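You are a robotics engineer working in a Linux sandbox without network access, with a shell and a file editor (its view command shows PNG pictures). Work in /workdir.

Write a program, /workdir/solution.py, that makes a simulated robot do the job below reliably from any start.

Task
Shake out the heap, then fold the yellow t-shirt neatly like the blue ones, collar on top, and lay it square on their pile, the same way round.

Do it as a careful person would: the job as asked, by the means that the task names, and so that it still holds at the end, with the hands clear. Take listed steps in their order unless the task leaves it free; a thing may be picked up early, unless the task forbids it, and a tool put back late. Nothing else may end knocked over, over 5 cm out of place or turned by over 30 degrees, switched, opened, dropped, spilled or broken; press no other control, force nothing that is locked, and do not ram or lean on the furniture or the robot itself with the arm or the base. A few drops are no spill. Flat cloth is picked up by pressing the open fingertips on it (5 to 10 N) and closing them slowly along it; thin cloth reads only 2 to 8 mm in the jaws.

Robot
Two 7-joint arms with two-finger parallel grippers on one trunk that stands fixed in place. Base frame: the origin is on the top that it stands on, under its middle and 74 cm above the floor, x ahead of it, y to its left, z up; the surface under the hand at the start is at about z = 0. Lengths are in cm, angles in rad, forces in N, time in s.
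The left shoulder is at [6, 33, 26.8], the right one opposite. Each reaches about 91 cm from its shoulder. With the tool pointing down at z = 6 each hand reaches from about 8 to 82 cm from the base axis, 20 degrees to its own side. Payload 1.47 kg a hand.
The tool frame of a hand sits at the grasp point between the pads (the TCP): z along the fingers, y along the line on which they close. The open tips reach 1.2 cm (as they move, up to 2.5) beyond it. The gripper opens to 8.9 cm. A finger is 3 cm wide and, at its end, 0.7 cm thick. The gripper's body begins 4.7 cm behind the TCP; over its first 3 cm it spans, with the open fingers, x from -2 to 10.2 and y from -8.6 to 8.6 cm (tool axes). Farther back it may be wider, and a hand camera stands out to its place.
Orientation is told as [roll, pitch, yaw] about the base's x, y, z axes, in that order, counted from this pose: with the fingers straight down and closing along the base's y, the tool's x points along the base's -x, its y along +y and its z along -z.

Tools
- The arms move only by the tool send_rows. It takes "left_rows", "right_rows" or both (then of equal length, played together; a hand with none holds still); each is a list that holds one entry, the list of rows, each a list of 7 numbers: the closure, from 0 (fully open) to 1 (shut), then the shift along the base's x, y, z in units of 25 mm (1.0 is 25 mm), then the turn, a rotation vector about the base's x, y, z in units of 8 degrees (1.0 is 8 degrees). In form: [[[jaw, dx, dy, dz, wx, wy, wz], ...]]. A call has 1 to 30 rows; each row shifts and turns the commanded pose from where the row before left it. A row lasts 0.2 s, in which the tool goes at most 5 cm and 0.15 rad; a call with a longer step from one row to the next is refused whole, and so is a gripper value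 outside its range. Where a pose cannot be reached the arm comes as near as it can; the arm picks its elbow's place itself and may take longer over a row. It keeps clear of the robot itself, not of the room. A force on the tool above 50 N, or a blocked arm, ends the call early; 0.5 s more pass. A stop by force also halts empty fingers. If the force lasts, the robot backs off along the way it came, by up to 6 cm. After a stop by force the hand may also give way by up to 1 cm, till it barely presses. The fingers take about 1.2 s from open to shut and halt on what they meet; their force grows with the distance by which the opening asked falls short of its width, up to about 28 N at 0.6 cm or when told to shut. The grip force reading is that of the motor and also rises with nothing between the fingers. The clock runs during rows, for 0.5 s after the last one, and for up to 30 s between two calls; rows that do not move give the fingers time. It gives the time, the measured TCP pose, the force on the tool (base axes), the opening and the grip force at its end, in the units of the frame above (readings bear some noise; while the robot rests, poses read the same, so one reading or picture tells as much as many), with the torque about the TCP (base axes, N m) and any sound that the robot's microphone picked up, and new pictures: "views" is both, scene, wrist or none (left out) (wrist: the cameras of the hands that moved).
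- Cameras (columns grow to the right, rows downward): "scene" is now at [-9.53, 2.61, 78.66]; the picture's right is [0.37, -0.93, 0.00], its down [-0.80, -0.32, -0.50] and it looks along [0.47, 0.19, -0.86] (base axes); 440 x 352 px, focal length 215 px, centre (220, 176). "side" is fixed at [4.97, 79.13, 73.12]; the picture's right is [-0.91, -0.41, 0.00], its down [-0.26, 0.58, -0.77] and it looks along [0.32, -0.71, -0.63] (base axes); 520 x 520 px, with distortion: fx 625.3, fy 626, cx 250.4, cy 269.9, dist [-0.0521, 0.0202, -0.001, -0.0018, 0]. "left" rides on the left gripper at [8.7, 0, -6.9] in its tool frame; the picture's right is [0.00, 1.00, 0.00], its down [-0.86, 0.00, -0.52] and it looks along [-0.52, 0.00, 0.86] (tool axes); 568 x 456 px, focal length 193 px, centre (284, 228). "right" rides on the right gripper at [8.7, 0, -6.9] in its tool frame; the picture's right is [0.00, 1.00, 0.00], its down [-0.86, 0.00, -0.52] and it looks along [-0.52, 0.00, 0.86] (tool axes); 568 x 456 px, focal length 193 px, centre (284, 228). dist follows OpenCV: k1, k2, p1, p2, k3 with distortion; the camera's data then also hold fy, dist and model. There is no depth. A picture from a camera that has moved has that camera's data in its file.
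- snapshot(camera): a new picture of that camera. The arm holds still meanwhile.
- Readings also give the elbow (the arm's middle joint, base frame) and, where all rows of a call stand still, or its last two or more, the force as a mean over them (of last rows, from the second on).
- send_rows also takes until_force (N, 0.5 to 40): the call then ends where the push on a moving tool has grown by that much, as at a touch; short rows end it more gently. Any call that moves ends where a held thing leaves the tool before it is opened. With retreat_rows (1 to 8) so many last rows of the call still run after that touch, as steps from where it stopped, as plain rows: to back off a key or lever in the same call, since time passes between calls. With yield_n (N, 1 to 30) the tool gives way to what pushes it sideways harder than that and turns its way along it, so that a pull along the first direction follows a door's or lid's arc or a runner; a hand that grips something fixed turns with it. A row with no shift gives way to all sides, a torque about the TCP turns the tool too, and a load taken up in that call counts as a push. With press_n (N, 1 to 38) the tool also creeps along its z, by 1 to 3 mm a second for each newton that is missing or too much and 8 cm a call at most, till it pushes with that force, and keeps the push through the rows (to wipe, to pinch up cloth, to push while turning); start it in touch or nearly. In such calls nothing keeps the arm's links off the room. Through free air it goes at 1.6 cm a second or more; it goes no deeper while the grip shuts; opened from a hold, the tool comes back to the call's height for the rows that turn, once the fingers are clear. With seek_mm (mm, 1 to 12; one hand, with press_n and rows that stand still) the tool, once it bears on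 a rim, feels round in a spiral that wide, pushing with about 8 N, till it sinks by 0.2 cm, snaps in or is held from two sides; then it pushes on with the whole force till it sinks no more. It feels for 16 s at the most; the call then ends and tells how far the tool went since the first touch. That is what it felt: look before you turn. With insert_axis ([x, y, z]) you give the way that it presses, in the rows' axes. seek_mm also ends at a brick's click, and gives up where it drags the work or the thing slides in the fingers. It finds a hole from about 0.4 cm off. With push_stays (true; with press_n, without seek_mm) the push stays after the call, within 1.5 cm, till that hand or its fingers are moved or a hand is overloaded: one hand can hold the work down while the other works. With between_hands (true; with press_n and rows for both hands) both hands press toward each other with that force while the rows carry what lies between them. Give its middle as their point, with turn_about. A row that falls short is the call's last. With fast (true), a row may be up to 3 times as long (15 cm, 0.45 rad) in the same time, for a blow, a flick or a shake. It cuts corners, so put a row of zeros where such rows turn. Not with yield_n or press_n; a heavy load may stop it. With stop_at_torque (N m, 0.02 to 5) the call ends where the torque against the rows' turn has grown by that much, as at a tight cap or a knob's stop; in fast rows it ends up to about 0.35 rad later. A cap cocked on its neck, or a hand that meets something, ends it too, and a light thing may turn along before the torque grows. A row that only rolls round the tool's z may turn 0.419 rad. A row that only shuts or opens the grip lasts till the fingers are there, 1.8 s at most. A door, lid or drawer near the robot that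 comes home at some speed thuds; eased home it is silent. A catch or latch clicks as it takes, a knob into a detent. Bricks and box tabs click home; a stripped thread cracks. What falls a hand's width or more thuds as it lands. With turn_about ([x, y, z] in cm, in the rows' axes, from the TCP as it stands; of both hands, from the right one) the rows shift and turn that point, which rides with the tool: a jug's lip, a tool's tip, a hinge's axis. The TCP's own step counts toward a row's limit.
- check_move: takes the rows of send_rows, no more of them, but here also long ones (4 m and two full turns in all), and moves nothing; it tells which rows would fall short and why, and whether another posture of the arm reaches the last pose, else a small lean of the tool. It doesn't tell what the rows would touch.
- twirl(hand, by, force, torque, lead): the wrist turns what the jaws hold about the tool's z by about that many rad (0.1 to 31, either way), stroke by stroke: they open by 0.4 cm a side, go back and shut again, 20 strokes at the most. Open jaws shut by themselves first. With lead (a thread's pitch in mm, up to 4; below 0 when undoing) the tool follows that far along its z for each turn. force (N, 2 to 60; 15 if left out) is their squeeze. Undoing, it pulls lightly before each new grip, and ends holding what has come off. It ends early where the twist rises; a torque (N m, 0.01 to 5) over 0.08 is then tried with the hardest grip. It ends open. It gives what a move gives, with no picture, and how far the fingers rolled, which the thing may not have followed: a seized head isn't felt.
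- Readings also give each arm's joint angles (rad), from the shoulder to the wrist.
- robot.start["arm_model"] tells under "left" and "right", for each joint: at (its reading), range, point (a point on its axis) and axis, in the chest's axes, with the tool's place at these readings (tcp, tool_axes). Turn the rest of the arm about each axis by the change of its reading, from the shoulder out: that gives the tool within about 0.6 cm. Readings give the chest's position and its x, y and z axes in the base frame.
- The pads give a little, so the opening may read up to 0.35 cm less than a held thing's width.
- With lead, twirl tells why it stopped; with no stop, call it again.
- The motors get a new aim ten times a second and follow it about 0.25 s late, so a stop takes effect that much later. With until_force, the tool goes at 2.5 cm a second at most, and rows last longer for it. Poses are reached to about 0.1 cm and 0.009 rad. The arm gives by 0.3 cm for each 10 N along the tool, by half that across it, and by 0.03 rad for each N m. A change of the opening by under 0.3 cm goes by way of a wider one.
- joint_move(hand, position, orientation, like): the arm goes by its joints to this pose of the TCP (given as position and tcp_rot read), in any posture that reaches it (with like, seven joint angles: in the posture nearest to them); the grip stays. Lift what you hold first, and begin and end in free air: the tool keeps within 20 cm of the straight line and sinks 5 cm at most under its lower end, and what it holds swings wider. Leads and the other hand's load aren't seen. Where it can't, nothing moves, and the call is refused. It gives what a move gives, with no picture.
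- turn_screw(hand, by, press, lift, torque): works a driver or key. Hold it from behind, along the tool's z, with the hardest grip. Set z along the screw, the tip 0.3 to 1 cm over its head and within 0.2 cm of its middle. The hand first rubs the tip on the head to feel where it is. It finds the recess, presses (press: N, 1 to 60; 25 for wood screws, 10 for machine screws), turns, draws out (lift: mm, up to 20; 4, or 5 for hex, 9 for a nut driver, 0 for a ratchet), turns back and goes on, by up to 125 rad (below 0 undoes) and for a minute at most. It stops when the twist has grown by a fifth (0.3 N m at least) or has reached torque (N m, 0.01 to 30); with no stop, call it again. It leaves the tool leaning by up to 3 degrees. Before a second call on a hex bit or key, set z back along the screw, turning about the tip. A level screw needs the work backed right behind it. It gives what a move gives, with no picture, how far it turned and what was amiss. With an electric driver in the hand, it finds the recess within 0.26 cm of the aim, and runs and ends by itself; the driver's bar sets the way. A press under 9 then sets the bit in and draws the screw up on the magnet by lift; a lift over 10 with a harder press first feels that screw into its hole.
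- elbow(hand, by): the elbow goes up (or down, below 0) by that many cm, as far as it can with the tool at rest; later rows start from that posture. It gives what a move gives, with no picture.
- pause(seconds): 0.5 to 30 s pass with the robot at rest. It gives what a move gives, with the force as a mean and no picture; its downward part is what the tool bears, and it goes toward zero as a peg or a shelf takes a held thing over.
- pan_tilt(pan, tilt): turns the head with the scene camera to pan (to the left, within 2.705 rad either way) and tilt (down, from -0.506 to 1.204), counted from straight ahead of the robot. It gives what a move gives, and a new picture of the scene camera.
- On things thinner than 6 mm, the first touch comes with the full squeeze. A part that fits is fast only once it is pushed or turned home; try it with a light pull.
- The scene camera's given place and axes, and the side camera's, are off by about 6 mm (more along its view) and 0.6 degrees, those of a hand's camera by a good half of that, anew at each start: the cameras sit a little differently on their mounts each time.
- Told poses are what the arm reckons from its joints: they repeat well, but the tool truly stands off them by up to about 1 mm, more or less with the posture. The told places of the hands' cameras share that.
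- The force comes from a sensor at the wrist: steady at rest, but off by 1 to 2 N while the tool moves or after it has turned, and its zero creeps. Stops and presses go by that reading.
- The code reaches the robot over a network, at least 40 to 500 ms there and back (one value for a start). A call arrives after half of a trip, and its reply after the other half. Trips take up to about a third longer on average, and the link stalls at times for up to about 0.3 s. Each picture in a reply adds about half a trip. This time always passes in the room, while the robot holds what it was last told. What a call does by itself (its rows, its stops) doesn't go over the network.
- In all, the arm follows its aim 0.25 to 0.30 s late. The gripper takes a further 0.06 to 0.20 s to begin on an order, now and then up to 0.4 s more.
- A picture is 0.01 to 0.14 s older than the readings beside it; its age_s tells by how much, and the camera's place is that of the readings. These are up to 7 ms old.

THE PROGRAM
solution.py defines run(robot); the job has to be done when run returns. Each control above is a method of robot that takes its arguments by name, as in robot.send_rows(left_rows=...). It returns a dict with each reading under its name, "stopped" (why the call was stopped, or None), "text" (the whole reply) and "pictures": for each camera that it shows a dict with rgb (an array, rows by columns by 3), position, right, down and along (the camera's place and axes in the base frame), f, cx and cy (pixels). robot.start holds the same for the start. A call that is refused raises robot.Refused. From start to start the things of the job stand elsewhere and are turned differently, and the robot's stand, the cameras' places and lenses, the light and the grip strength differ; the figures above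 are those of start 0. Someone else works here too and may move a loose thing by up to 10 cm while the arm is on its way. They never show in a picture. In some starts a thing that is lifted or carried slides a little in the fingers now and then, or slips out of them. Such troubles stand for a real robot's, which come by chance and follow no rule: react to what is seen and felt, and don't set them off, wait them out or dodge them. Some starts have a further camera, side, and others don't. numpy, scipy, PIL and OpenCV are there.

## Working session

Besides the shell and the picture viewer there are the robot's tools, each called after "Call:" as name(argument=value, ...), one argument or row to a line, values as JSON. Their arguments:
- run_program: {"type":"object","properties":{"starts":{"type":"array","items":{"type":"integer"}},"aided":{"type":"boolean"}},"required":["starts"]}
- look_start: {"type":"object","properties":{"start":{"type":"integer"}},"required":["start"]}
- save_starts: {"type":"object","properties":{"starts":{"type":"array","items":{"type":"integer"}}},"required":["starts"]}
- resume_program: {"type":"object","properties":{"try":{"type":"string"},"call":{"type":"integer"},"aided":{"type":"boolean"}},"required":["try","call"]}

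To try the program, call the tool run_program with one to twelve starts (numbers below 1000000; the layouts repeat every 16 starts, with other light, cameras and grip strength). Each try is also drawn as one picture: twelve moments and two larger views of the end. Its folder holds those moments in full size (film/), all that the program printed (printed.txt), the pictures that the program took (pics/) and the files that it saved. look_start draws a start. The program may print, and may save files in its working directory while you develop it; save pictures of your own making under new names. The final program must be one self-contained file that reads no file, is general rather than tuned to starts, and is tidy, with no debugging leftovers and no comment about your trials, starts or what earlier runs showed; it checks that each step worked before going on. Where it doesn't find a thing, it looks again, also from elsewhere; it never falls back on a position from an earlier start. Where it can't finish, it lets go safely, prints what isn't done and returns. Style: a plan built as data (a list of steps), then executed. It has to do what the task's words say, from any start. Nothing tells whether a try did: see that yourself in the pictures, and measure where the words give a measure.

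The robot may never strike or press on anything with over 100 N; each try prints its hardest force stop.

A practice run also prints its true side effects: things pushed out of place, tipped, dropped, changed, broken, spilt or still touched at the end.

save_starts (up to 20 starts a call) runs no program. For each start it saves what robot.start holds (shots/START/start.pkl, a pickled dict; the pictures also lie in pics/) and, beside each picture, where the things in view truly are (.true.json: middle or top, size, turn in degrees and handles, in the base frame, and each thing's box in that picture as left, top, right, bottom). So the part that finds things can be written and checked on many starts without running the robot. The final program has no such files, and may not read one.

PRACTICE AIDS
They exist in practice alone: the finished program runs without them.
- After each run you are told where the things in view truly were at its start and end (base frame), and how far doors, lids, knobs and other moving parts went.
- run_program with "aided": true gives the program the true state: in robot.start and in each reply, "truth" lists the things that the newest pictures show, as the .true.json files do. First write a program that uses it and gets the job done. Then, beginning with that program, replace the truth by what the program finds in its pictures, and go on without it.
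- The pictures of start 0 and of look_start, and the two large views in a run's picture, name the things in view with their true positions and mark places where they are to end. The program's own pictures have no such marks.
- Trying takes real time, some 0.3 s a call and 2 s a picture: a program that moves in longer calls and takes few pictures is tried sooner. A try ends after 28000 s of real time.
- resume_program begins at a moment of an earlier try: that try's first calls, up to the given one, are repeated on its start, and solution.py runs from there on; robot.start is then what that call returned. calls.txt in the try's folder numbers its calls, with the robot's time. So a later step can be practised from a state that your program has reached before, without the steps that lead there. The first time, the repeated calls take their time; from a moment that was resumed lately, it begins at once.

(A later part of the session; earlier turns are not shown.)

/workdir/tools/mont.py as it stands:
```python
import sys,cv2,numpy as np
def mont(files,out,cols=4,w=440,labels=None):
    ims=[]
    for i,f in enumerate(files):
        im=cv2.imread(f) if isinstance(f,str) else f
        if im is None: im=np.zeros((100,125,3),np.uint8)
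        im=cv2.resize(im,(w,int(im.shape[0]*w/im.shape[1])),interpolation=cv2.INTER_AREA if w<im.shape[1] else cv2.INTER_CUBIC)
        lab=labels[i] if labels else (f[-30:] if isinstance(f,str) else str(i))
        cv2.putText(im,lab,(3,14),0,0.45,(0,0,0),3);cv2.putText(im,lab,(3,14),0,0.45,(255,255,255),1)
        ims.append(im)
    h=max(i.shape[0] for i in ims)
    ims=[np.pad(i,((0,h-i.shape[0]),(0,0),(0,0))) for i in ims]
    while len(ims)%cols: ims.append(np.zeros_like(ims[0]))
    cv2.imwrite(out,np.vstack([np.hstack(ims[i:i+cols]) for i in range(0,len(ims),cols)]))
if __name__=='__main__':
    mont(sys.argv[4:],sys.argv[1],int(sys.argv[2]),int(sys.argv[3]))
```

View /workdir/view/a.png

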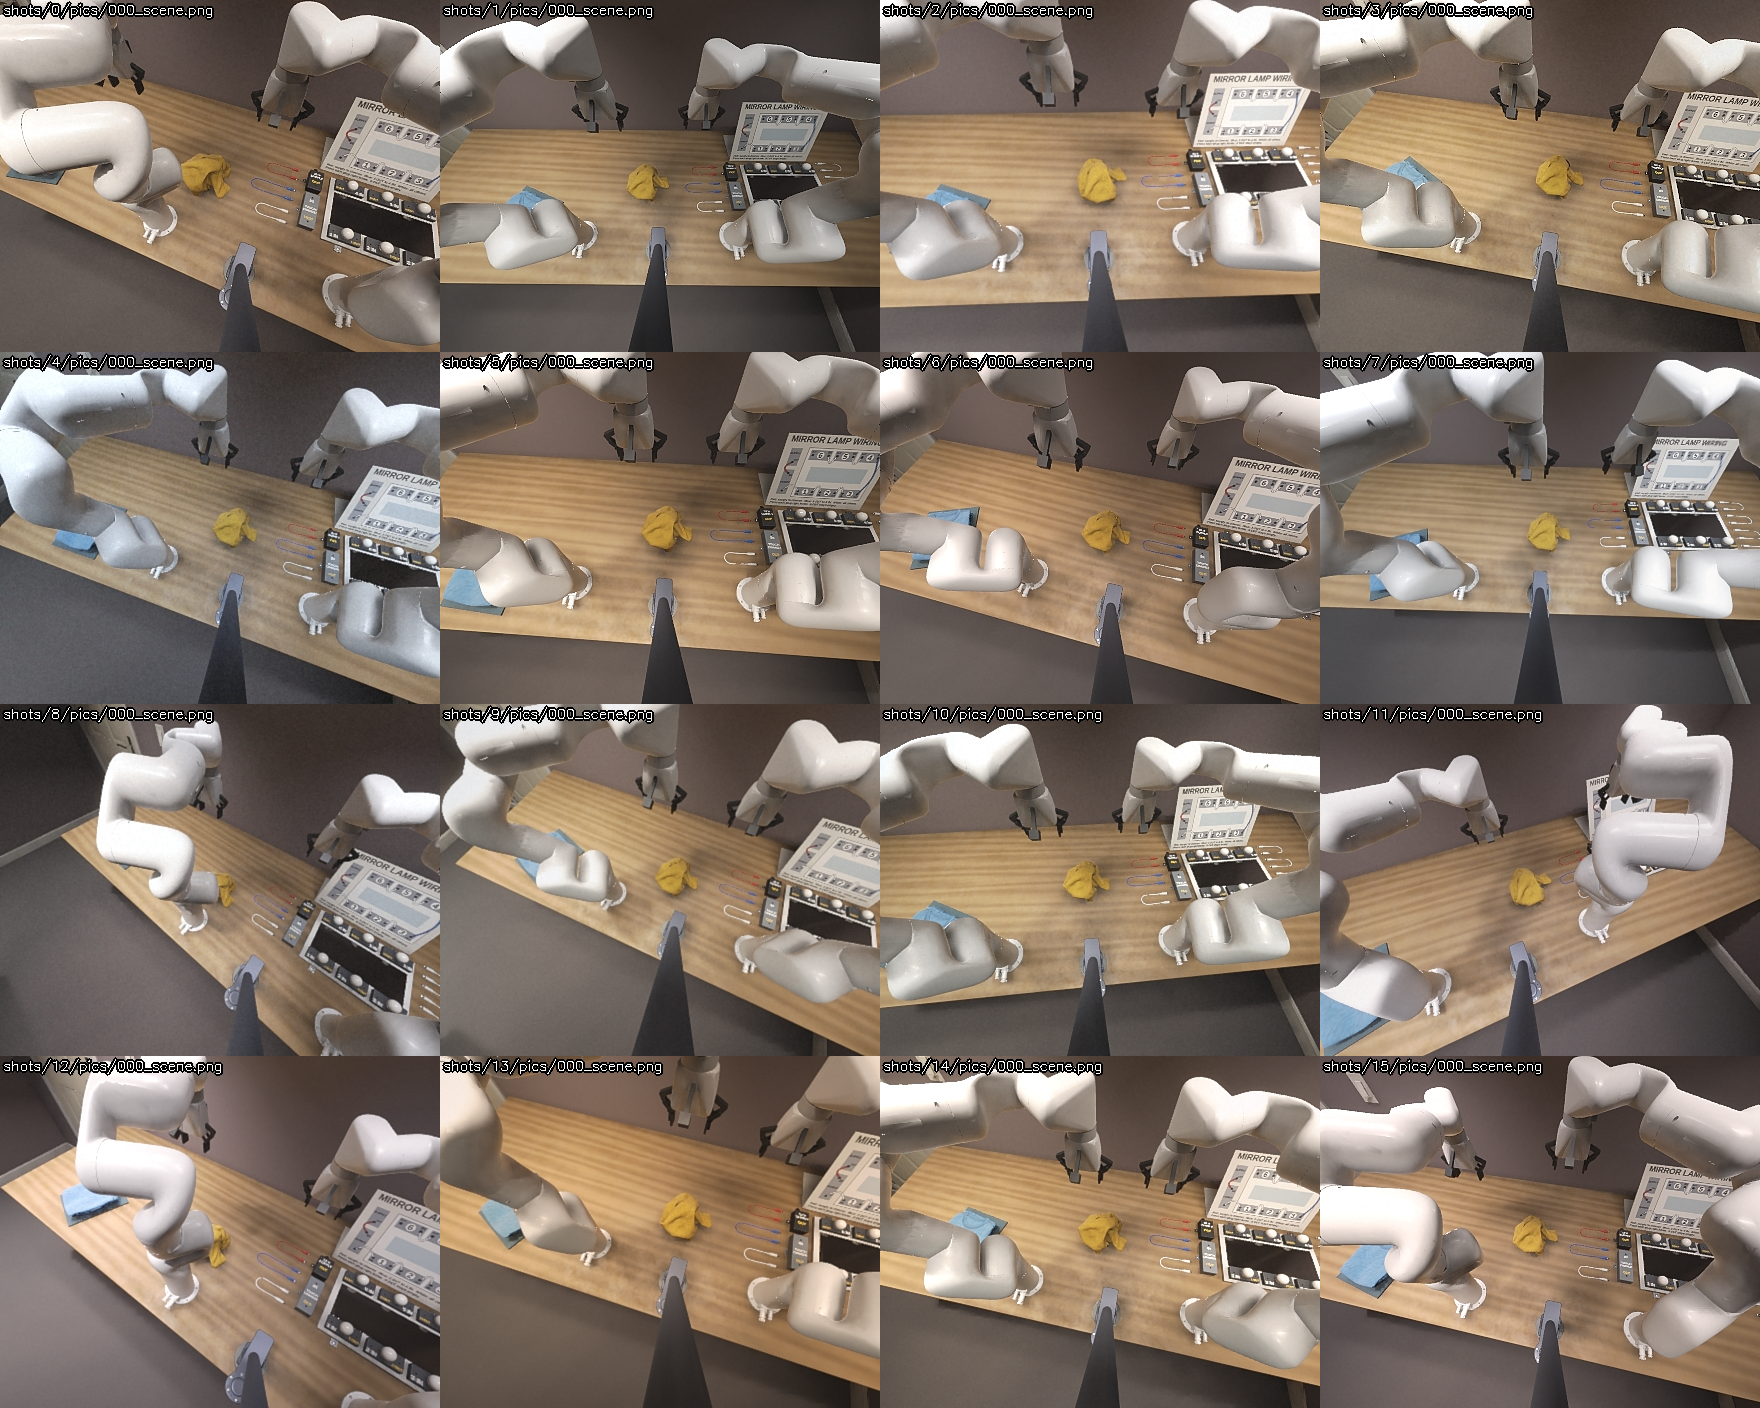

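View /workdir/view/b.png

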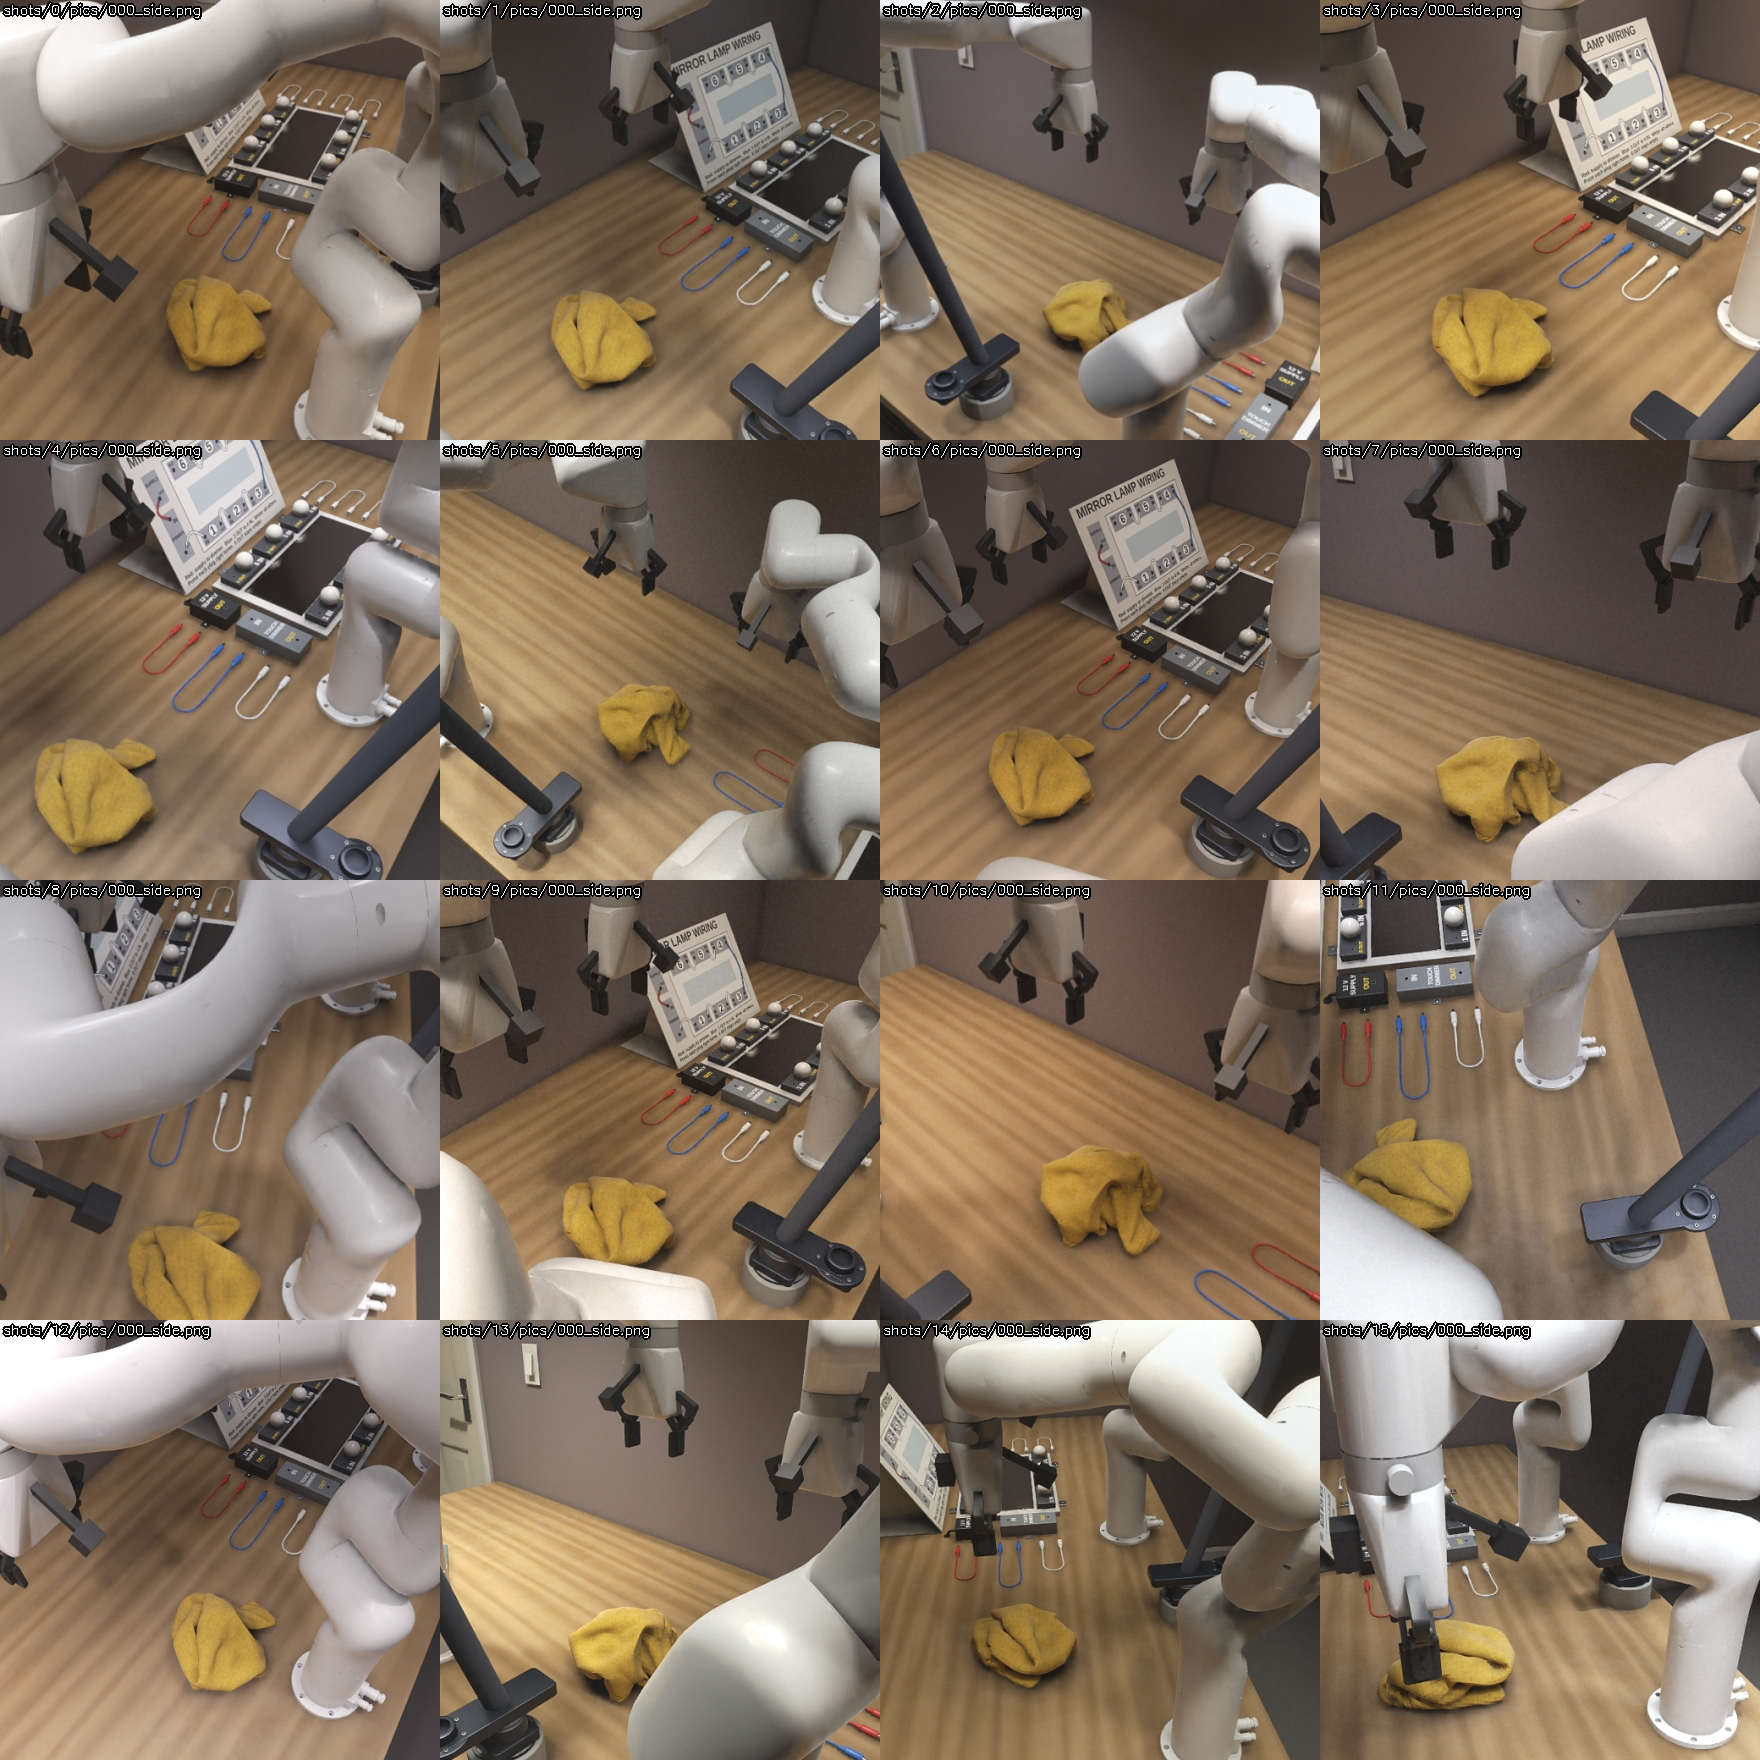

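```bash
cd /workdir; mkdir -p src; cat > src/base.py <<'E'
import math, time, pickle
import numpy as np, cv2
from scipy.spatial.transform import Rotation as Rot
R0=np.diag([-1.,1,-1])
def rpy(r,p,y): return Rot.from_euler('xyz',[r,p,y])
class Arms:
    def __init__(s,robot):
        s.r=robot; s.last=robot.start; s.jaw={'left':0.,'right':0.}
    def pos(s,h): return np.array(s.last[h+'_position'],float)
    def rot(s,h): return rpy(*s.last[h+'_tcp_rot'])
    def force(s,h): return np.array(s.last[h+'_contact_force'],float)
    def rows(s,h,p,R,jaw,n):
        dp=(np.array(p)-s.pos(h))/n/2.5
        dr=(R*s.rot(h).inv()).as_rotvec()/n/math.radians(8)
        return [[jaw,*map(float,dp),*map(float,dr)] for _ in range(n)]
    def move(s,step=4.5,n=None,**kw):
        goals={h:kw.pop(h) for h in('left','right') if h in kw}
        G={};N=1
        for h,g in goals.items():
            p=s.pos(h) if g.get('p') is None else np.array(g['p'],float)
            R=s.rot(h) if g.get('R') is None else g['R']
            s.jaw[h]=g.get('jaw',s.jaw[h]); G[h]=(p,R)
            N=max(N,math.ceil(np.linalg.norm(p-s.pos(h))/step),math.ceil((R*s.rot(h).inv()).magnitude()/0.14))
        N=max(N,n or 1)
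        rows={h:s.rows(h,*G[h],s.jaw[h],N) for h in G}
        for i in range(0,N,30):
            s.last=s.r.send_rows(**{h+'_rows':[rows[h][i:i+30]] for h in G},**kw)
            if s.last['stopped']: print('stopped',s.last['stopped']); break
        return s.last
E
cat src/base.py > solution.py; cat >> solution.py <<'E'
def run(robot):
    a=Arms(robot)
    print(robot.start.get('truth'))
    r=a.move(left=dict(p=[30,62,38],R=rpy(0,0.5,0)),views='both')
    print(r['text']); print(r.get('truth'))
    r=a.move(left=dict(p=[22,58,22],R=rpy(0,0.5,0)),views='wrist')
    print(r['text']); print(r.get('truth'))
    r=a.move(left=dict(p=[25,10,50],R=rpy(0,0.3,0)),right=dict(p=[25,-35,45]),views='both')
    print(r['text']); print(r.get('truth'))
    print([m for m in dir(robot) if not m.startswith('_')])
E
```

```text
(no output)
```

Call:
run_program(
  starts=[1],
  aided=true,
)

```text
start 1: the program ran to its end; ended at 8 s after 3 calls; force stops 0; side effects: none; picture: runs/003_start1/film.png
truly, at the start (base frame, cm): yellow t-shirt middle [31.2, 6.6, 3.5], its own corners (two of the hem, then the upper outer ends) [[28.0, 10.3, 0.1], [32.1, 6.9, 0.1], [29.9, -5.0, 0.1], [27.9, 3.2, 0.1]], the middle of its top edge [29.5, 3.2, 5.8], 16% lying open; red link lead middle [39.8, -22.0, 0.3]; red barrel plug middle [42.0, -29.3, 0.6], turned -176.0 degrees; blue link lead middle [29.8, -20.0, 0.2]; red barrel plug middle [37.6, -29.3, 0.6], turned -3.0 degrees; blue barrel plug middle [32.0, -29.3, 0.6], turned 180.0 degrees; blue barrel plug middle [27.6, -29.3, 0.6], turned 0.0 degrees; white link lead middle [19.8, -22.5, 0.3]; white barrel plug middle [22.0, -29.3, 0.6], turned -175.0 degrees; white barrel plug middle [17.6, -29.3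, 0.6], turned -4.0 degrees
truly, at the end (base frame, cm): yellow t-shirt middle [31.2, 6.6, 3.5], its own corners (two of the hem, then the upper outer ends) [[28.0, 10.3, 0.1], [32.1, 6.9, 0.1], [29.9, -5.0, 0.1], [27.9, 3.2, 0.1]], the middle of its top edge [29.5, 3.2, 5.8], 16% lying open; blue barrel plug middle [27.6, -29.3, 0.6], turned 0.0 degrees; white barrel plug middle [22.0, -29.3, 0.6], turned -175.0 degrees
: [0.0, 1.1]}, {'name': 'blue link lead', 'centre': [29.8, -20.0, 0.2], 'corners': [[28.3, -14.2, 0.2], [27.6, -27.3, 0.6], [32.0, -27.3, 0.6], [31.4, -14.2, 0.2]], 'top_z': 0.6}, {'name': 'red barrel plug', 'centre': [37.6, -29.3, 0.6], 'size': [1.1, 1.1, 4.2], 'yaw': -3.0, 'tilt': 90, 'foot_top_z': [0.0, 1.1]}, {'name': 'blue barrel plug', 'centre': [32.0, -29.3, 0.6], 'size': [1.1, 1.1, 4.2], 'yaw': 180.0, 'tilt': 90, 'foot_top_z': [0.0, 1.1]}, {'name': 'blue barrel plug', 'centre': [27.6, -29.3, 0.6], 'size': [1.1, 1.1, 4.2], 'yaw': 0.0, 'tilt': 90, 'foot_top_z': [0.0, 1.1]}, {'name': 'white link lead', 'centre': [19.8, -22.5, 0.3], 'corners': [[18.2, -19.2, 0.2], [17.6, -27.3, 0.6], [22.0, -27.3, 0.6], [21.4, -19.2, 0.2]], 'top_z': 0.6}, {'name': 'white barrel plug', 'centre': [22.0, -29.3, 0.6], 'size': [1.1, 1.1, 4.2], 'yaw': -175.0, 'tilt': 90, 'foot_top_z': [0.0, 1.1]}, {'name': 'white barrel plug', 'centre': [17.6, -29.3, 0.6], 'size': [1.1, 1.1, 4.2], 'yaw': -4.0, 'tilt': 90, 'foot_top_z': [0.0, 1.1]}]
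time_s: 7.9
left_position: [25.06, 10.11, 50.03]
left_tcp_rot: [0.0, 0.298, -0.002]
left_contact_force: [-0.3, 0.4, 1.1]
left_wrist_torque: [-0.02, -0.09, 0.02]
left_opening: 8.89
left_grasp_force: 0.0
left_joint angles: [1.573, -0.344, -0.62, 1.492, 0.059, 2.096, -2.121]
left_elbow: [9.09, 38.79, 55.81]
right_position: [24.98, -34.93, 45.05]
right_tcp_rot: [0.0, -0.004, 0.0]
right_contact_force: [0.2, 0.1, -0.1]
right_wrist_torque: [-0.01, 0.04, 0.0]
right_opening: 8.89
right_grasp_force: 0.0
right_joint angles: [1.14, -1.047, -0.384, 1.998, -0.394, 2.119, -2.417]
right_elbow: [-1.81, -54.71, 45.71]
left joints allow a turn about the tool's z of: [1.92, -5.411]
right joints allow a turn about the tool's z of: [6.283, -1.92]
chest position: [-0.01, -0.01, 26.78]
chest axes: [[1.0, -0.0001, 0.0], [0.0001, 1.0, -0.0001], [0.0, 0.0001, 1.0]]
head pan, tilt: [0.014, 1.044]
[{'name': 'yellow t-shirt', 'centre': [31.2, 6.6, 3.5], 'corners': [[21.6, 6.4, 4.2], [30.7, -5.1, 0.4], [42.4, 4.9, 0.2], [27.4, 15.3, 4.5]], 'top_z': 9.7, 'own_corners': [[28.0, 10.3, 0.1], [32.1, 6.9, 0.1], [29.9, -5.0, 0.1], [27.9, 3.2, 0.1]], 'lies_open': 0.16, 'neck': [29.5, 3.2, 5.8]}, {'name': 'blue barrel plug', 'centre': [27.6, -29.3, 0.6], 'size': [1.1, 1.1, 4.2], 'yaw': 0.0, 'tilt': 90, 'foot_top_z': [0.0, 1.1]}, {'name': 'white barrel plug', 'centre': [22.0, -29.3, 0.6], 'size': [1.1, 1.1, 4.2], 'yaw': -175.0, 'tilt': 90, 'foot_top_z': [0.0, 1.1]}]
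['Refused', 'start']
```

```bash
cd /workdir; ls -R runs/003_start1; cat runs/003_start1/calls.txt; grep -o "'name': '[a-z -]*'" runs/003_start1/printed.txt | sort | uniq -c; cat runs/003_start1/pics/*left*.json; python3 tools/mont.py view/a.png 3 568 runs/003_start1/pics/00[1-9]*.png
```

```text
runs/003_start1:
calls.txt
film
film.png
pics
printed.txt
solution.py

runs/003_start1/film:
00_0s.png
01_0s.png
02_3s.png
03_3s.png
04_3s.png
05_3s.png
06_8s.png
07_8s.png
08_8s.png
09_8s.png
10_8s.png
11_8s.png

runs/003_start1/pics:
000_left.json
000_left.png
000_right.json
000_right.png
000_scene.json
000_scene.png
000_side.json
000_side.png
001_left.json
001_left.png
001_scene.json
001_scene.png
002_left.json
002_left.png
003_left.json
003_left.png
003_right.json
003_right.png
003_scene.json
003_scene.png
1 2.8 s send_rows
2 4.6 s send_rows
3 7.9 s send_rows
      7 'name': 'blue barrel plug'
      3 'name': 'blue link lead'
      4 'name': 'folded blue t-shirt'
      2 'name': 'pile board'
      6 'name': 'red barrel plug'
      3 'name': 'red link lead'
      7 'name': 'white barrel plug'
      3 'name': 'white link lead'
      4 'name': 'yellow t-shirt'
{"position": [26.19, 17.86, 43.87], "right": [0.0003, 1.0, 0.0009], "down": [0.8559, -0.0007, 0.5171], "along": [0.5171, 0.0006, -0.8559], "f": 192.9, "cx": 284.0, "cy": 228.0, "age_s": 0.097}{"position": [25.63, 62.0, 48.22], "right": [-0.0025, 1.0, -0.0016], "down": [0.999, 0.0025, 0.0444], "along": [0.0444, -0.0015, -0.999], "f": 192.9, "cx": 284.0, "cy": 228.0, "age_s": 0.076}{"position": [17.76, 57.87, 32.34], "right": [0.0024, 1.0, -0.0], "down": [0.9991, -0.0024, 0.0425], "along": [0.0425, -0.0001, -0.9991], "f": 192.9, "cx": 284.0, "cy": 228.0, "age_s": 0.072}{"position": [18.77, 10.11, 59.24], "right": [0.002,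 1.0, -0.0005], "down": [0.9701, -0.0018, 0.2427], "along": [0.2427, -0.0009, -0.9701], "f": 192.9, "cx": 284.0, "cy": 228.0, "age_s": 0.079}
```

View /workdir/view/a.png

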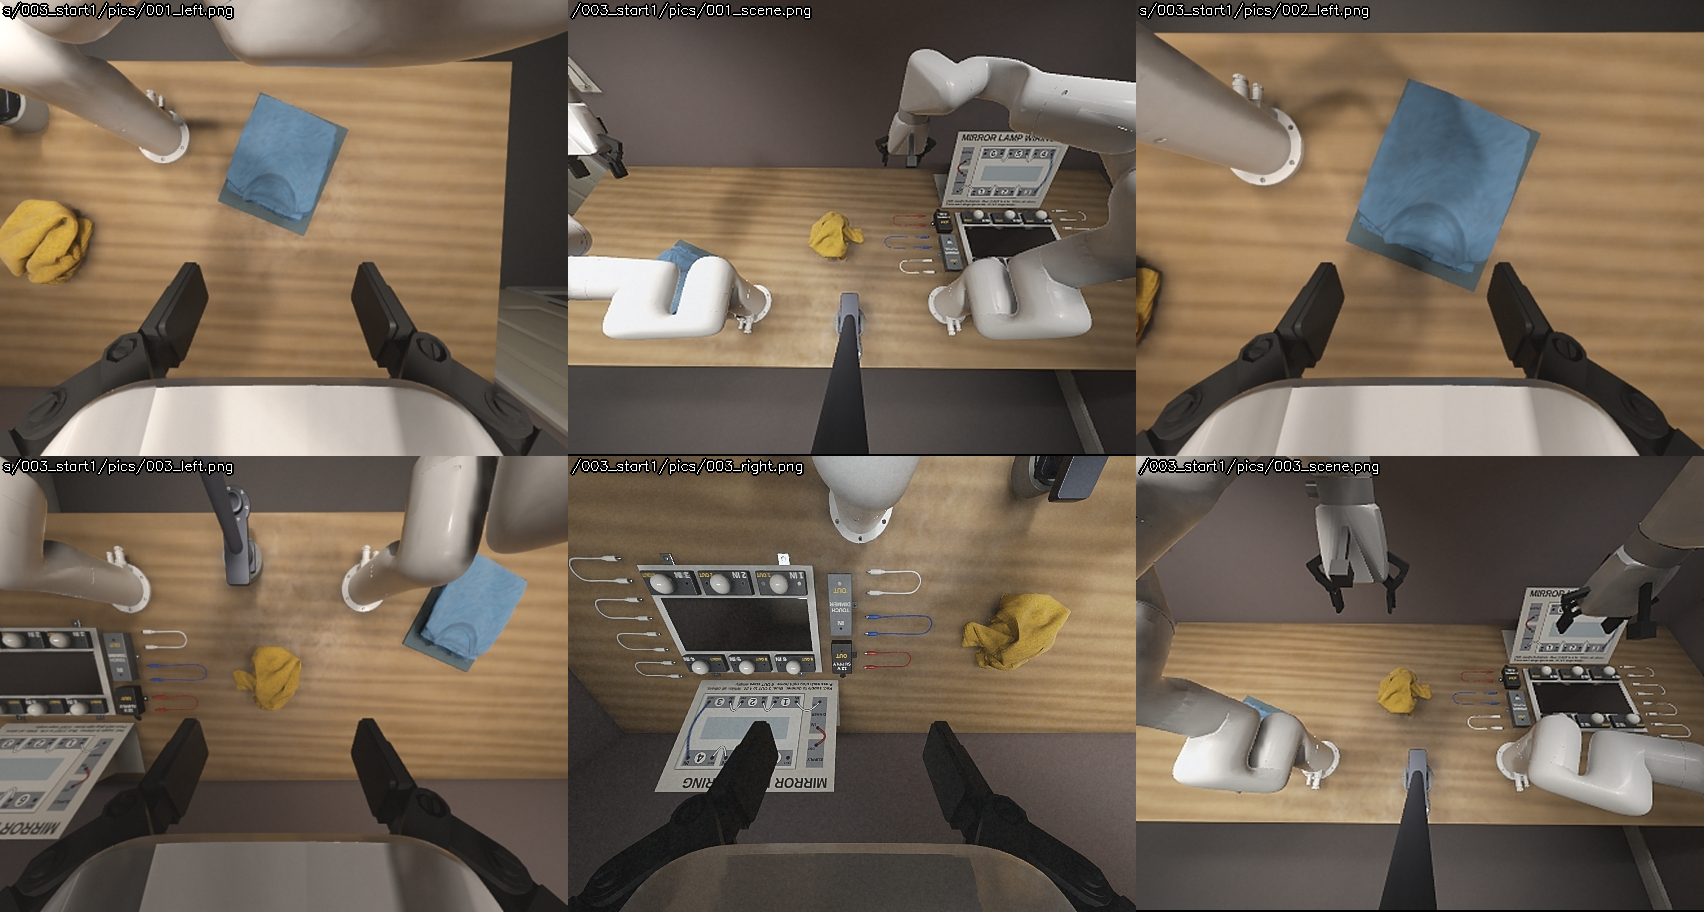

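View /workdir/runs/003_start1/film.png

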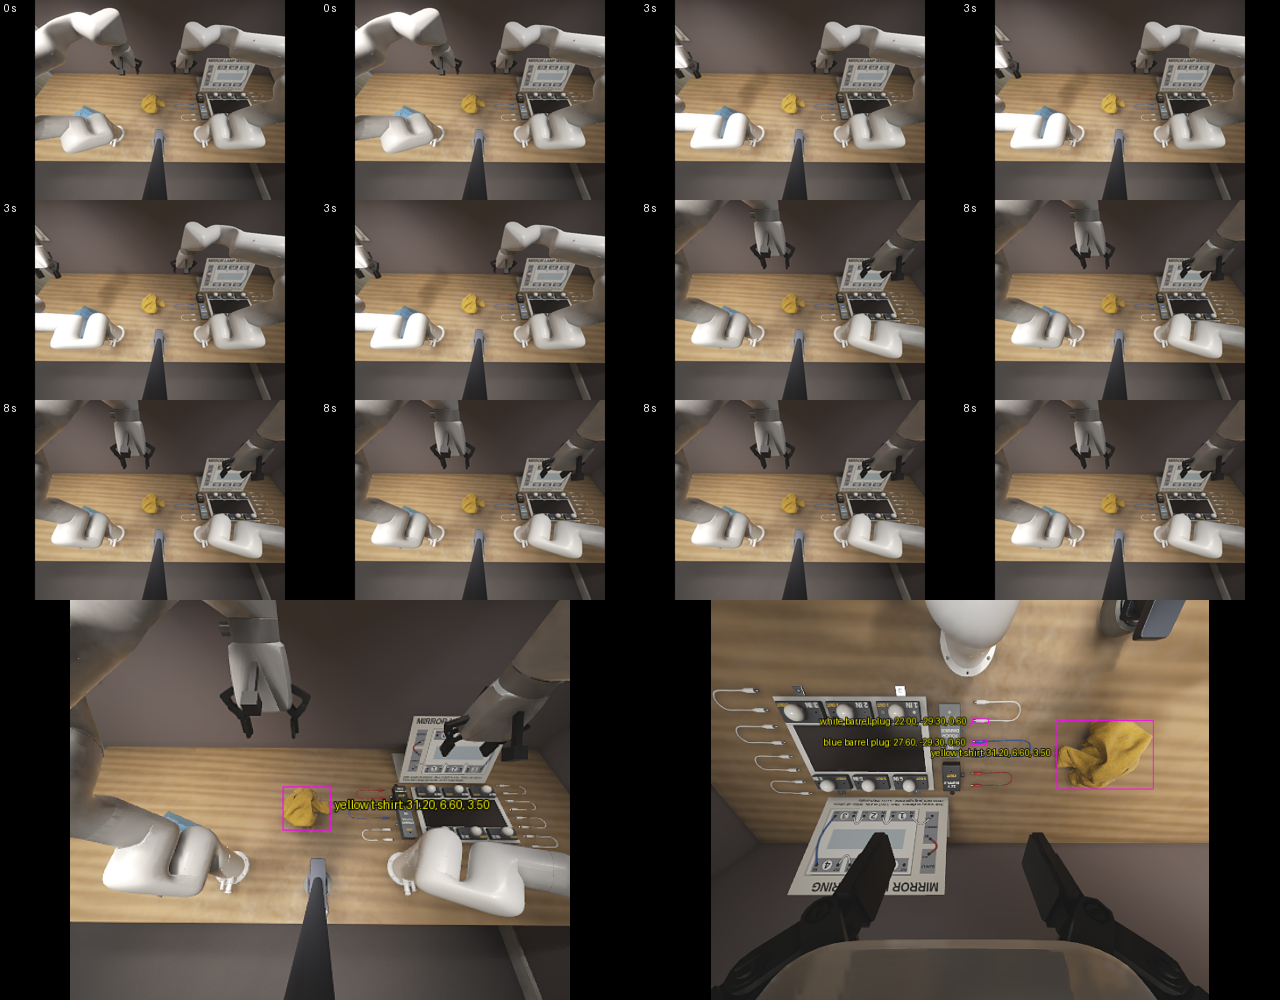

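```bash
cd /workdir; python3 - <<'E'
import ast
for l in open('runs/003_start1/printed.txt'):
    if l.startswith("[{"):
        for t in ast.literal_eval(l):
            if 'shirt' in t['name'] or 'board' in t['name']: print(t)
        print()
import cv2
im=cv2.imread('runs/003_start1/pics/002_left.png')[60:310,190:430]
cv2.imwrite('view/a.png',cv2.resize(im,None,fx=4,fy=4,interpolation=cv2.INTER_CUBIC))
E
python3 -c "
import importlib.metadata as m
print([(d.metadata['Name'],d.version) for d in m.distributions()])"
```

```text
{'name': 'yellow t-shirt', 'centre': [31.2, 6.6, 3.5], 'corners': [[21.6, 6.4, 4.2], [30.7, -5.1, 0.4], [42.4, 4.9, 0.2], [27.4, 15.3, 4.5]], 'top_z': 9.7, 'own_corners': [[28.0, 10.3, 0.1], [32.1, 6.9, 0.1], [29.9, -5.0, 0.1], [27.9, 3.2, 0.1]], 'lies_open': 0.16, 'neck': [29.5, 3.2, 5.8]}

{'name': 'yellow t-shirt', 'centre': [31.2, 6.6, 3.5], 'corners': [[21.6, 6.4, 4.2], [30.7, -5.1, 0.4], [42.4, 4.9, 0.2], [27.4, 15.3, 4.5]], 'top_z': 9.7, 'own_corners': [[28.0, 10.3, 0.1], [32.1, 6.9, 0.1], [29.9, -5.0, 0.1], [27.9, 3.2, 0.1]], 'lies_open': 0.16, 'neck': [29.5, 3.2, 5.8]}
{'name': 'folded blue t-shirt', 'centre': [12.1, 61.7, 4.0], 'size': [21.5, 24.4, 2.1], 'yaw': -111.0, 'tilt': 0, 'foot_top_z': [3.0, 5.0]}
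{'name': 'folded blue t-shirt', 'centre': [13.1, 62.0, 1.9], 'size': [21.5, 24.4, 2.1], 'yaw': -114.0, 'tilt': 0, 'foot_top_z': [0.7, 3.1]}
{'name': 'pile board', 'centre': [12.8, 61.8, 0.5], 'size': [23.0, 28.0, 0.9], 'yaw': -112.0, 'tilt': 0, 'foot_top_z': [0.0, 0.9]}

{'name': 'yellow t-shirt', 'centre': [31.2, 6.6, 3.5], 'corners': [[21.6, 6.4, 4.2], [30.7, -5.1, 0.4], [42.4, 4.9, 0.2], [27.4, 15.3, 4.5]], 'top_z': 9.7, 'own_corners': [[28.0, 10.3, 0.1], [32.1, 6.9, 0.1], [29.9, -5.0, 0.1], [27.9, 3.2, 0.1]], 'lies_open': 0.16, 'neck': [29.5, 3.2, 5.8]}
{'name': 'folded blue t-shirt', 'centre': [12.1, 61.7, 4.0], 'size': [21.5, 24.4, 2.1], 'yaw': -111.0, 'tilt': 0, 'foot_top_z': [3.0, 5.0]}
{'name': 'folded blue t-shirt', 'centre': [13.1, 62.0, 1.9], 'size': [21.5, 24.4, 2.1], 'yaw': -114.0, 'tilt': 0, 'foot_top_z': [0.7, 3.1]}
{'name': 'pile board', 'centre': [12.8, 61.8, 0.5], 'size': [23.0, 28.0, 0.9], 'yaw': -112.0, 'tilt': 0, 'foot_top_z': [0.0, 0.9]}

{'name': 'yellow t-shirt', 'centre': [31.2, 6.6, 3.5], 'corners': [[21.6, 6.4, 4.2], [30.7, -5.1, 0.4], [42.4, 4.9, 0.2], [27.4, 15.3, 4.5]], 'top_z': 9.7, 'own_corners': [[28.0, 10.3, 0.1], [32.1, 6.9, 0.1], [29.9, -5.0, 0.1], [27.9, 3.2, 0.1]], 'lies_open': 0.16, 'neck': [29.5, 3.2, 5.8]}

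[('opencv-python-headless', '4.12.0.88'), ('PyOpenGL', '3.1.10'), ('scipy', '1.16.1'), ('pillow', '12.3.0'), ('fsspec', '2024.12.0'), ('numpy', '2.3.5'), ('absl-py', '2.2.2'), ('glfw', '2.10.0'), ('mujoco', '3.10.0'), ('etils', '1.12.0'), ('typing_extensions', '4.15.0'), ('importlib_resources', '6.4.4'), ('zipp', '3.21.0')]
```

View /workdir/view/a.png

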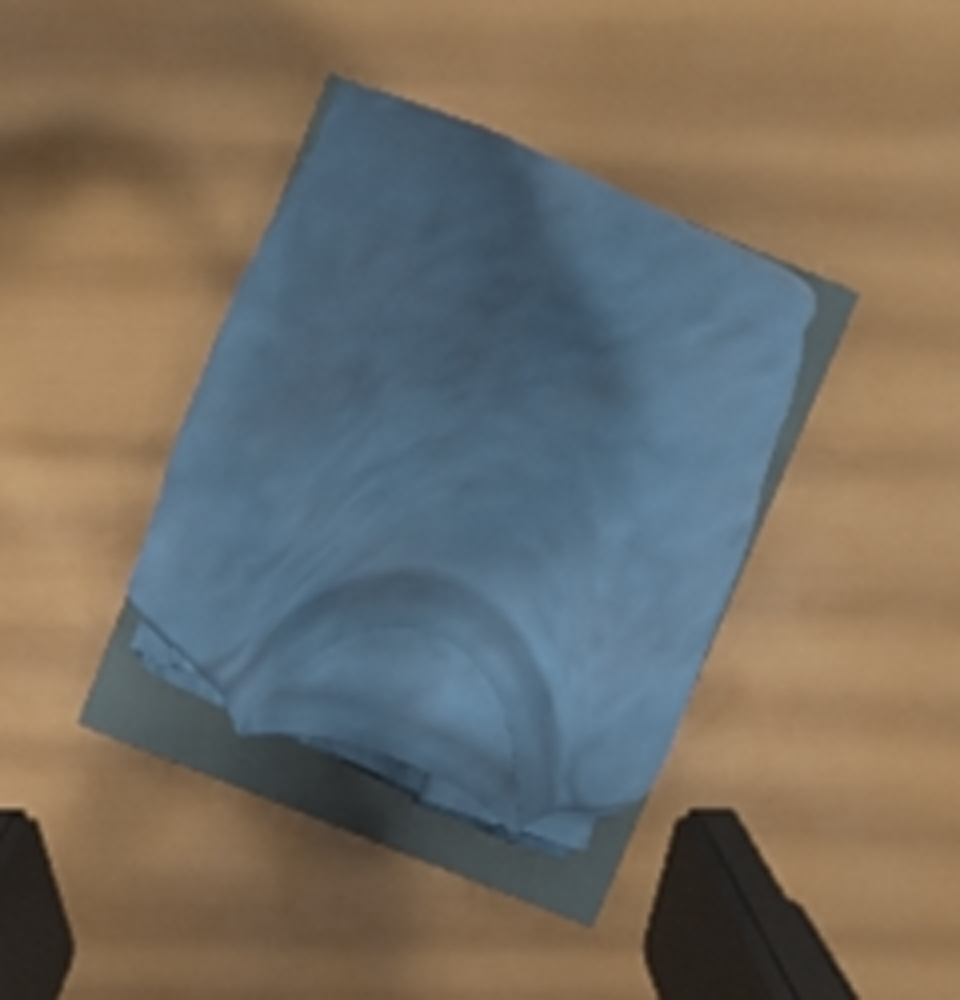

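```bash
cd /workdir; cat >> src/base.py <<'E'
def shirt(r):
    for t in r.get('truth') or []:
        if t['name']=='yellow t-shirt': return t
def brief(tag,r):
    print(tag,'t',r['time_s'],r['stopped'],*[f"{h[0]}: p{r[h+'_position']} F{r[h+'_contact_force']} o{r[h+'_opening']} g{r[h+'_grasp_force']}" for h in('left','right')])
    t=shirt(r)
    if t: print('    ',{k:t[k] for k in('centre','own_corners','lies_open','neck','top_z')})
E
cat src/base.py > solution.py; cat >> solution.py <<'E'
def run(robot):
    a=Arms(robot)
    t0=time.time()
    s=shirt(robot.start); c=np.array(s['centre'])
    r=a.move(left=dict(p=[c[0],c[1],16]),right=dict(p=[25,-35,45],R=rpy(-0.0,0,0)),views='wrist'); brief('above',r)
    r=a.move(left=dict(p=[c[0],c[1],4]),until_force=5,step=1,views='wrist'); brief('down',r)
    r=a.move(left=dict(jaw=1),n=6,views='wrist'); brief('shut',r)
    r=a.move(left=dict(p=[35,8,35]),views='both'); brief('up',r)
    r=a.move(left=dict(p=[35,8,65]),views='both'); brief('up',r)
    robot.snapshot(camera='side')
    rows=[]
    for k in range(4): rows+=[[1,0,0,-4,0,0,0],[1,0,0,0,0,0,0],[1,0,0,4,0,0,0],[1,0,0,0,0,0,0]]
    r=a.last=robot.send_rows(left_rows=[rows],fast=True,views='both'); brief('shake',r)
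    r=a.move(right=dict(p=[35,-30,35],R=rpy(0,0,1.57)*rpy(0,-0.8,0)),views='both'); brief('look',r)
    robot.snapshot(camera='side')
    print(time.time()-t0)
E
```

```text
(no output)
```

Call:
run_program(
  starts=[1],
  aided=true,
)

```text
start 1: the program ran to its end; ended at 32 s after 9 calls; force stops 0; side effects: wt tee is still touched; picture: runs/004_start1/film.png
truly, at the start (base frame, cm): yellow t-shirt middle [31.2, 6.6, 3.5], its own corners (two of the hem, then the upper outer ends) [[28.0, 10.3, 0.1], [32.1, 6.9, 0.1], [29.9, -5.0, 0.1], [27.9, 3.2, 0.1]], the middle of its top edge [29.5, 3.2, 5.8], 16% lying open; red link lead middle [39.8, -22.0, 0.3]; red barrel plug middle [42.0, -29.3, 0.6], turned -176.0 degrees; blue link lead middle [29.8, -20.0, 0.2]; red barrel plug middle [37.6, -29.3, 0.6], turned -3.0 degrees; blue barrel plug middle [32.0, -29.3, 0.6], turned 180.0 degrees; blue barrel plug middle [27.6, -29.3, 0.6], turned 0.0 degrees; white link lead middle [19.8, -22.5, 0.3]; white barrel plug middle [22.0, -29.3, 0.6], turned -175.0 degrees; white barrel plug middle [17.6, -29.3, 0.6], turned -4.0 degrees
truly, at the end (base frame, cm): yellow t-shirt middle [35.0, 7.9, 56.0], its own corners (two of the hem, then the upper outer ends) [[36.4, 8.5, 42.1], [37.5, 7.9, 53.2], [33.1, 1.3, 51.6], [32.2, 5.4, 54.0]], the middle of its top edge [33.2, 6.9, 59.3], 12% lying open; blue barrel plug middle [32.0, -29.3, 0.6], turned 180.0 degrees; red barrel plug middle [37.6, -29.3, 0.6], turned -3.0 degrees; blue barrel plug middle [27.6, -29.3, 0.6], turned 0.0 degrees; red barrel plug middle [42.0, -29.3, 0.6], turned -176.0 degrees; red link lead middle [39.8, -22.0, 0.3]; white barrel plug middle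 [22.0, -29.3, 0.6], turned -175.0 degrees; blue link lead middle [29.8, -20.0, 0.2]; white barrel plug middle [17.6, -29.3, 0.6], turned -4.0 degrees; white link lead middle [19.8, -22.5, 0.3]
above t 2.0 None l: p[31.09, 6.63, 16.02] F[-0.1, 0.1, 0.2] o8.89 g0.0 r: p[24.92, -35.07, 44.92] F[0.0, -0.2, 0.4] o8.89 g0.1
     {'centre': [31.2, 6.6, 3.5], 'own_corners': [[28.0, 10.3, 0.1], [32.1, 6.9, 0.1], [29.9, -5.0, 0.1], [27.9, 3.2, 0.1]], 'lies_open': 0.16, 'neck': [29.5, 3.2, 5.8], 'top_z': 9.7}
down t 7.6 None l: p[31.25, 6.64, 4.12] F[0.0, 0.2, 2.5] o8.89 g0.0 r: p[24.96, -35.04, 44.91] F[0.2, 0.0, -0.2] o8.89 g0.1
     {'centre': [31.1, 6.9, 2.6], 'own_corners': [[28.1, 10.4, 0.1], [32.1, 6.9, 0.1], [29.9, -5.0, 0.4], [27.9, 3.1, 0.1]], 'lies_open': 0.17, 'neck': [29.5, 3.5, 5.2], 'top_z': 7.9}
shut t 11.6 None l: p[31.44, 6.48, 4.51] F[-0.9, 1.5, 11.9] o2.42 g25.7 r: p[24.96, -35.04, 44.91] F[0.1, -0.2, 0.0] o8.89 g0.1
     {'centre': [31.2, 6.5, 2.5], 'own_corners': [[28.2, 8.2, 0.1], [33.0, 6.7, 0.1], [29.5, -1.8, 1.3], [28.6, 3.2, 0.1]], 'lies_open': 0.14, 'neck': [29.6, 5.3, 4.3], 'top_z': 8.4}
up t 13.9 None l: p[34.81, 8.19, 34.53] F[0.0, 0.1, -0.8] o2.2 g25.8 r: p[24.97, -35.03, 44.91] F[0.1, 0.0, -0.1] o8.89 g0.0
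     {'centre': [34.8, 8.1, 31.1], 'own_corners': [[36.2, 8.8, 17.2], [37.2, 8.1, 28.2], [32.9, 1.4, 26.7], [31.9, 5.5, 29.0]], 'lies_open': 0.12, 'neck': [33.0, 7.1, 34.3], 'top_z': 38.5}
up t 16.2 None l: p[34.98, 8.03, 59.35] F[0.0, 0.0, -0.6] o2.2 g25.9 r: p[24.97, -35.05, 44.91] F[-0.1, -0.1, -0.1] o8.89 g0.1
     {'centre': [35.0, 7.9, 55.9], 'own_corners': [[36.4, 8.6, 42.0], [37.4, 7.9, 53.1], [33.2, 1.1, 51.6], [32.1, 5.3, 53.9]], 'lies_open': 0.12, 'neck': [33.2, 6.9, 59.2], 'top_z': 63.3}
shake t 27.6 None l: p[34.98, 8.05, 59.38] F[0.1, -0.3, -0.7] o2.24 g26.3 r: p[24.96, -35.05, 44.91] F[0.0, -0.1, -0.3] o8.89 g0.2
     {'centre': [35.0, 7.9, 56.0], 'own_corners': [[36.4, 8.5, 42.1], [37.5, 7.9, 53.2], [33.1, 1.3, 51.6], [32.2, 5.4, 54.0]], 'lies_open': 0.12, 'neck': [33.2, 6.9, 59.3], 'top_z': 63.5}
look t 31.7 None l: p[34.98, 8.07, 59.37] F[0.0, -0.1, -0.7] o2.2 g26.2 r: p[33.87, -30.53, 36.27] F[1.1, 0.2, -2.3] o8.89 g0.1
     {'centre': [35.0, 8.0, 56.0], 'own_corners': [[36.4, 8.4, 42.1], [37.4, 7.9, 53.2], [33.1, 1.3, 51.6], [32.2, 5.4, 54.0]], 'lies_open': 0.12, 'neck': [33.2, 7.0, 59.3], 'top_z': 63.4}
262.52845311164856
```

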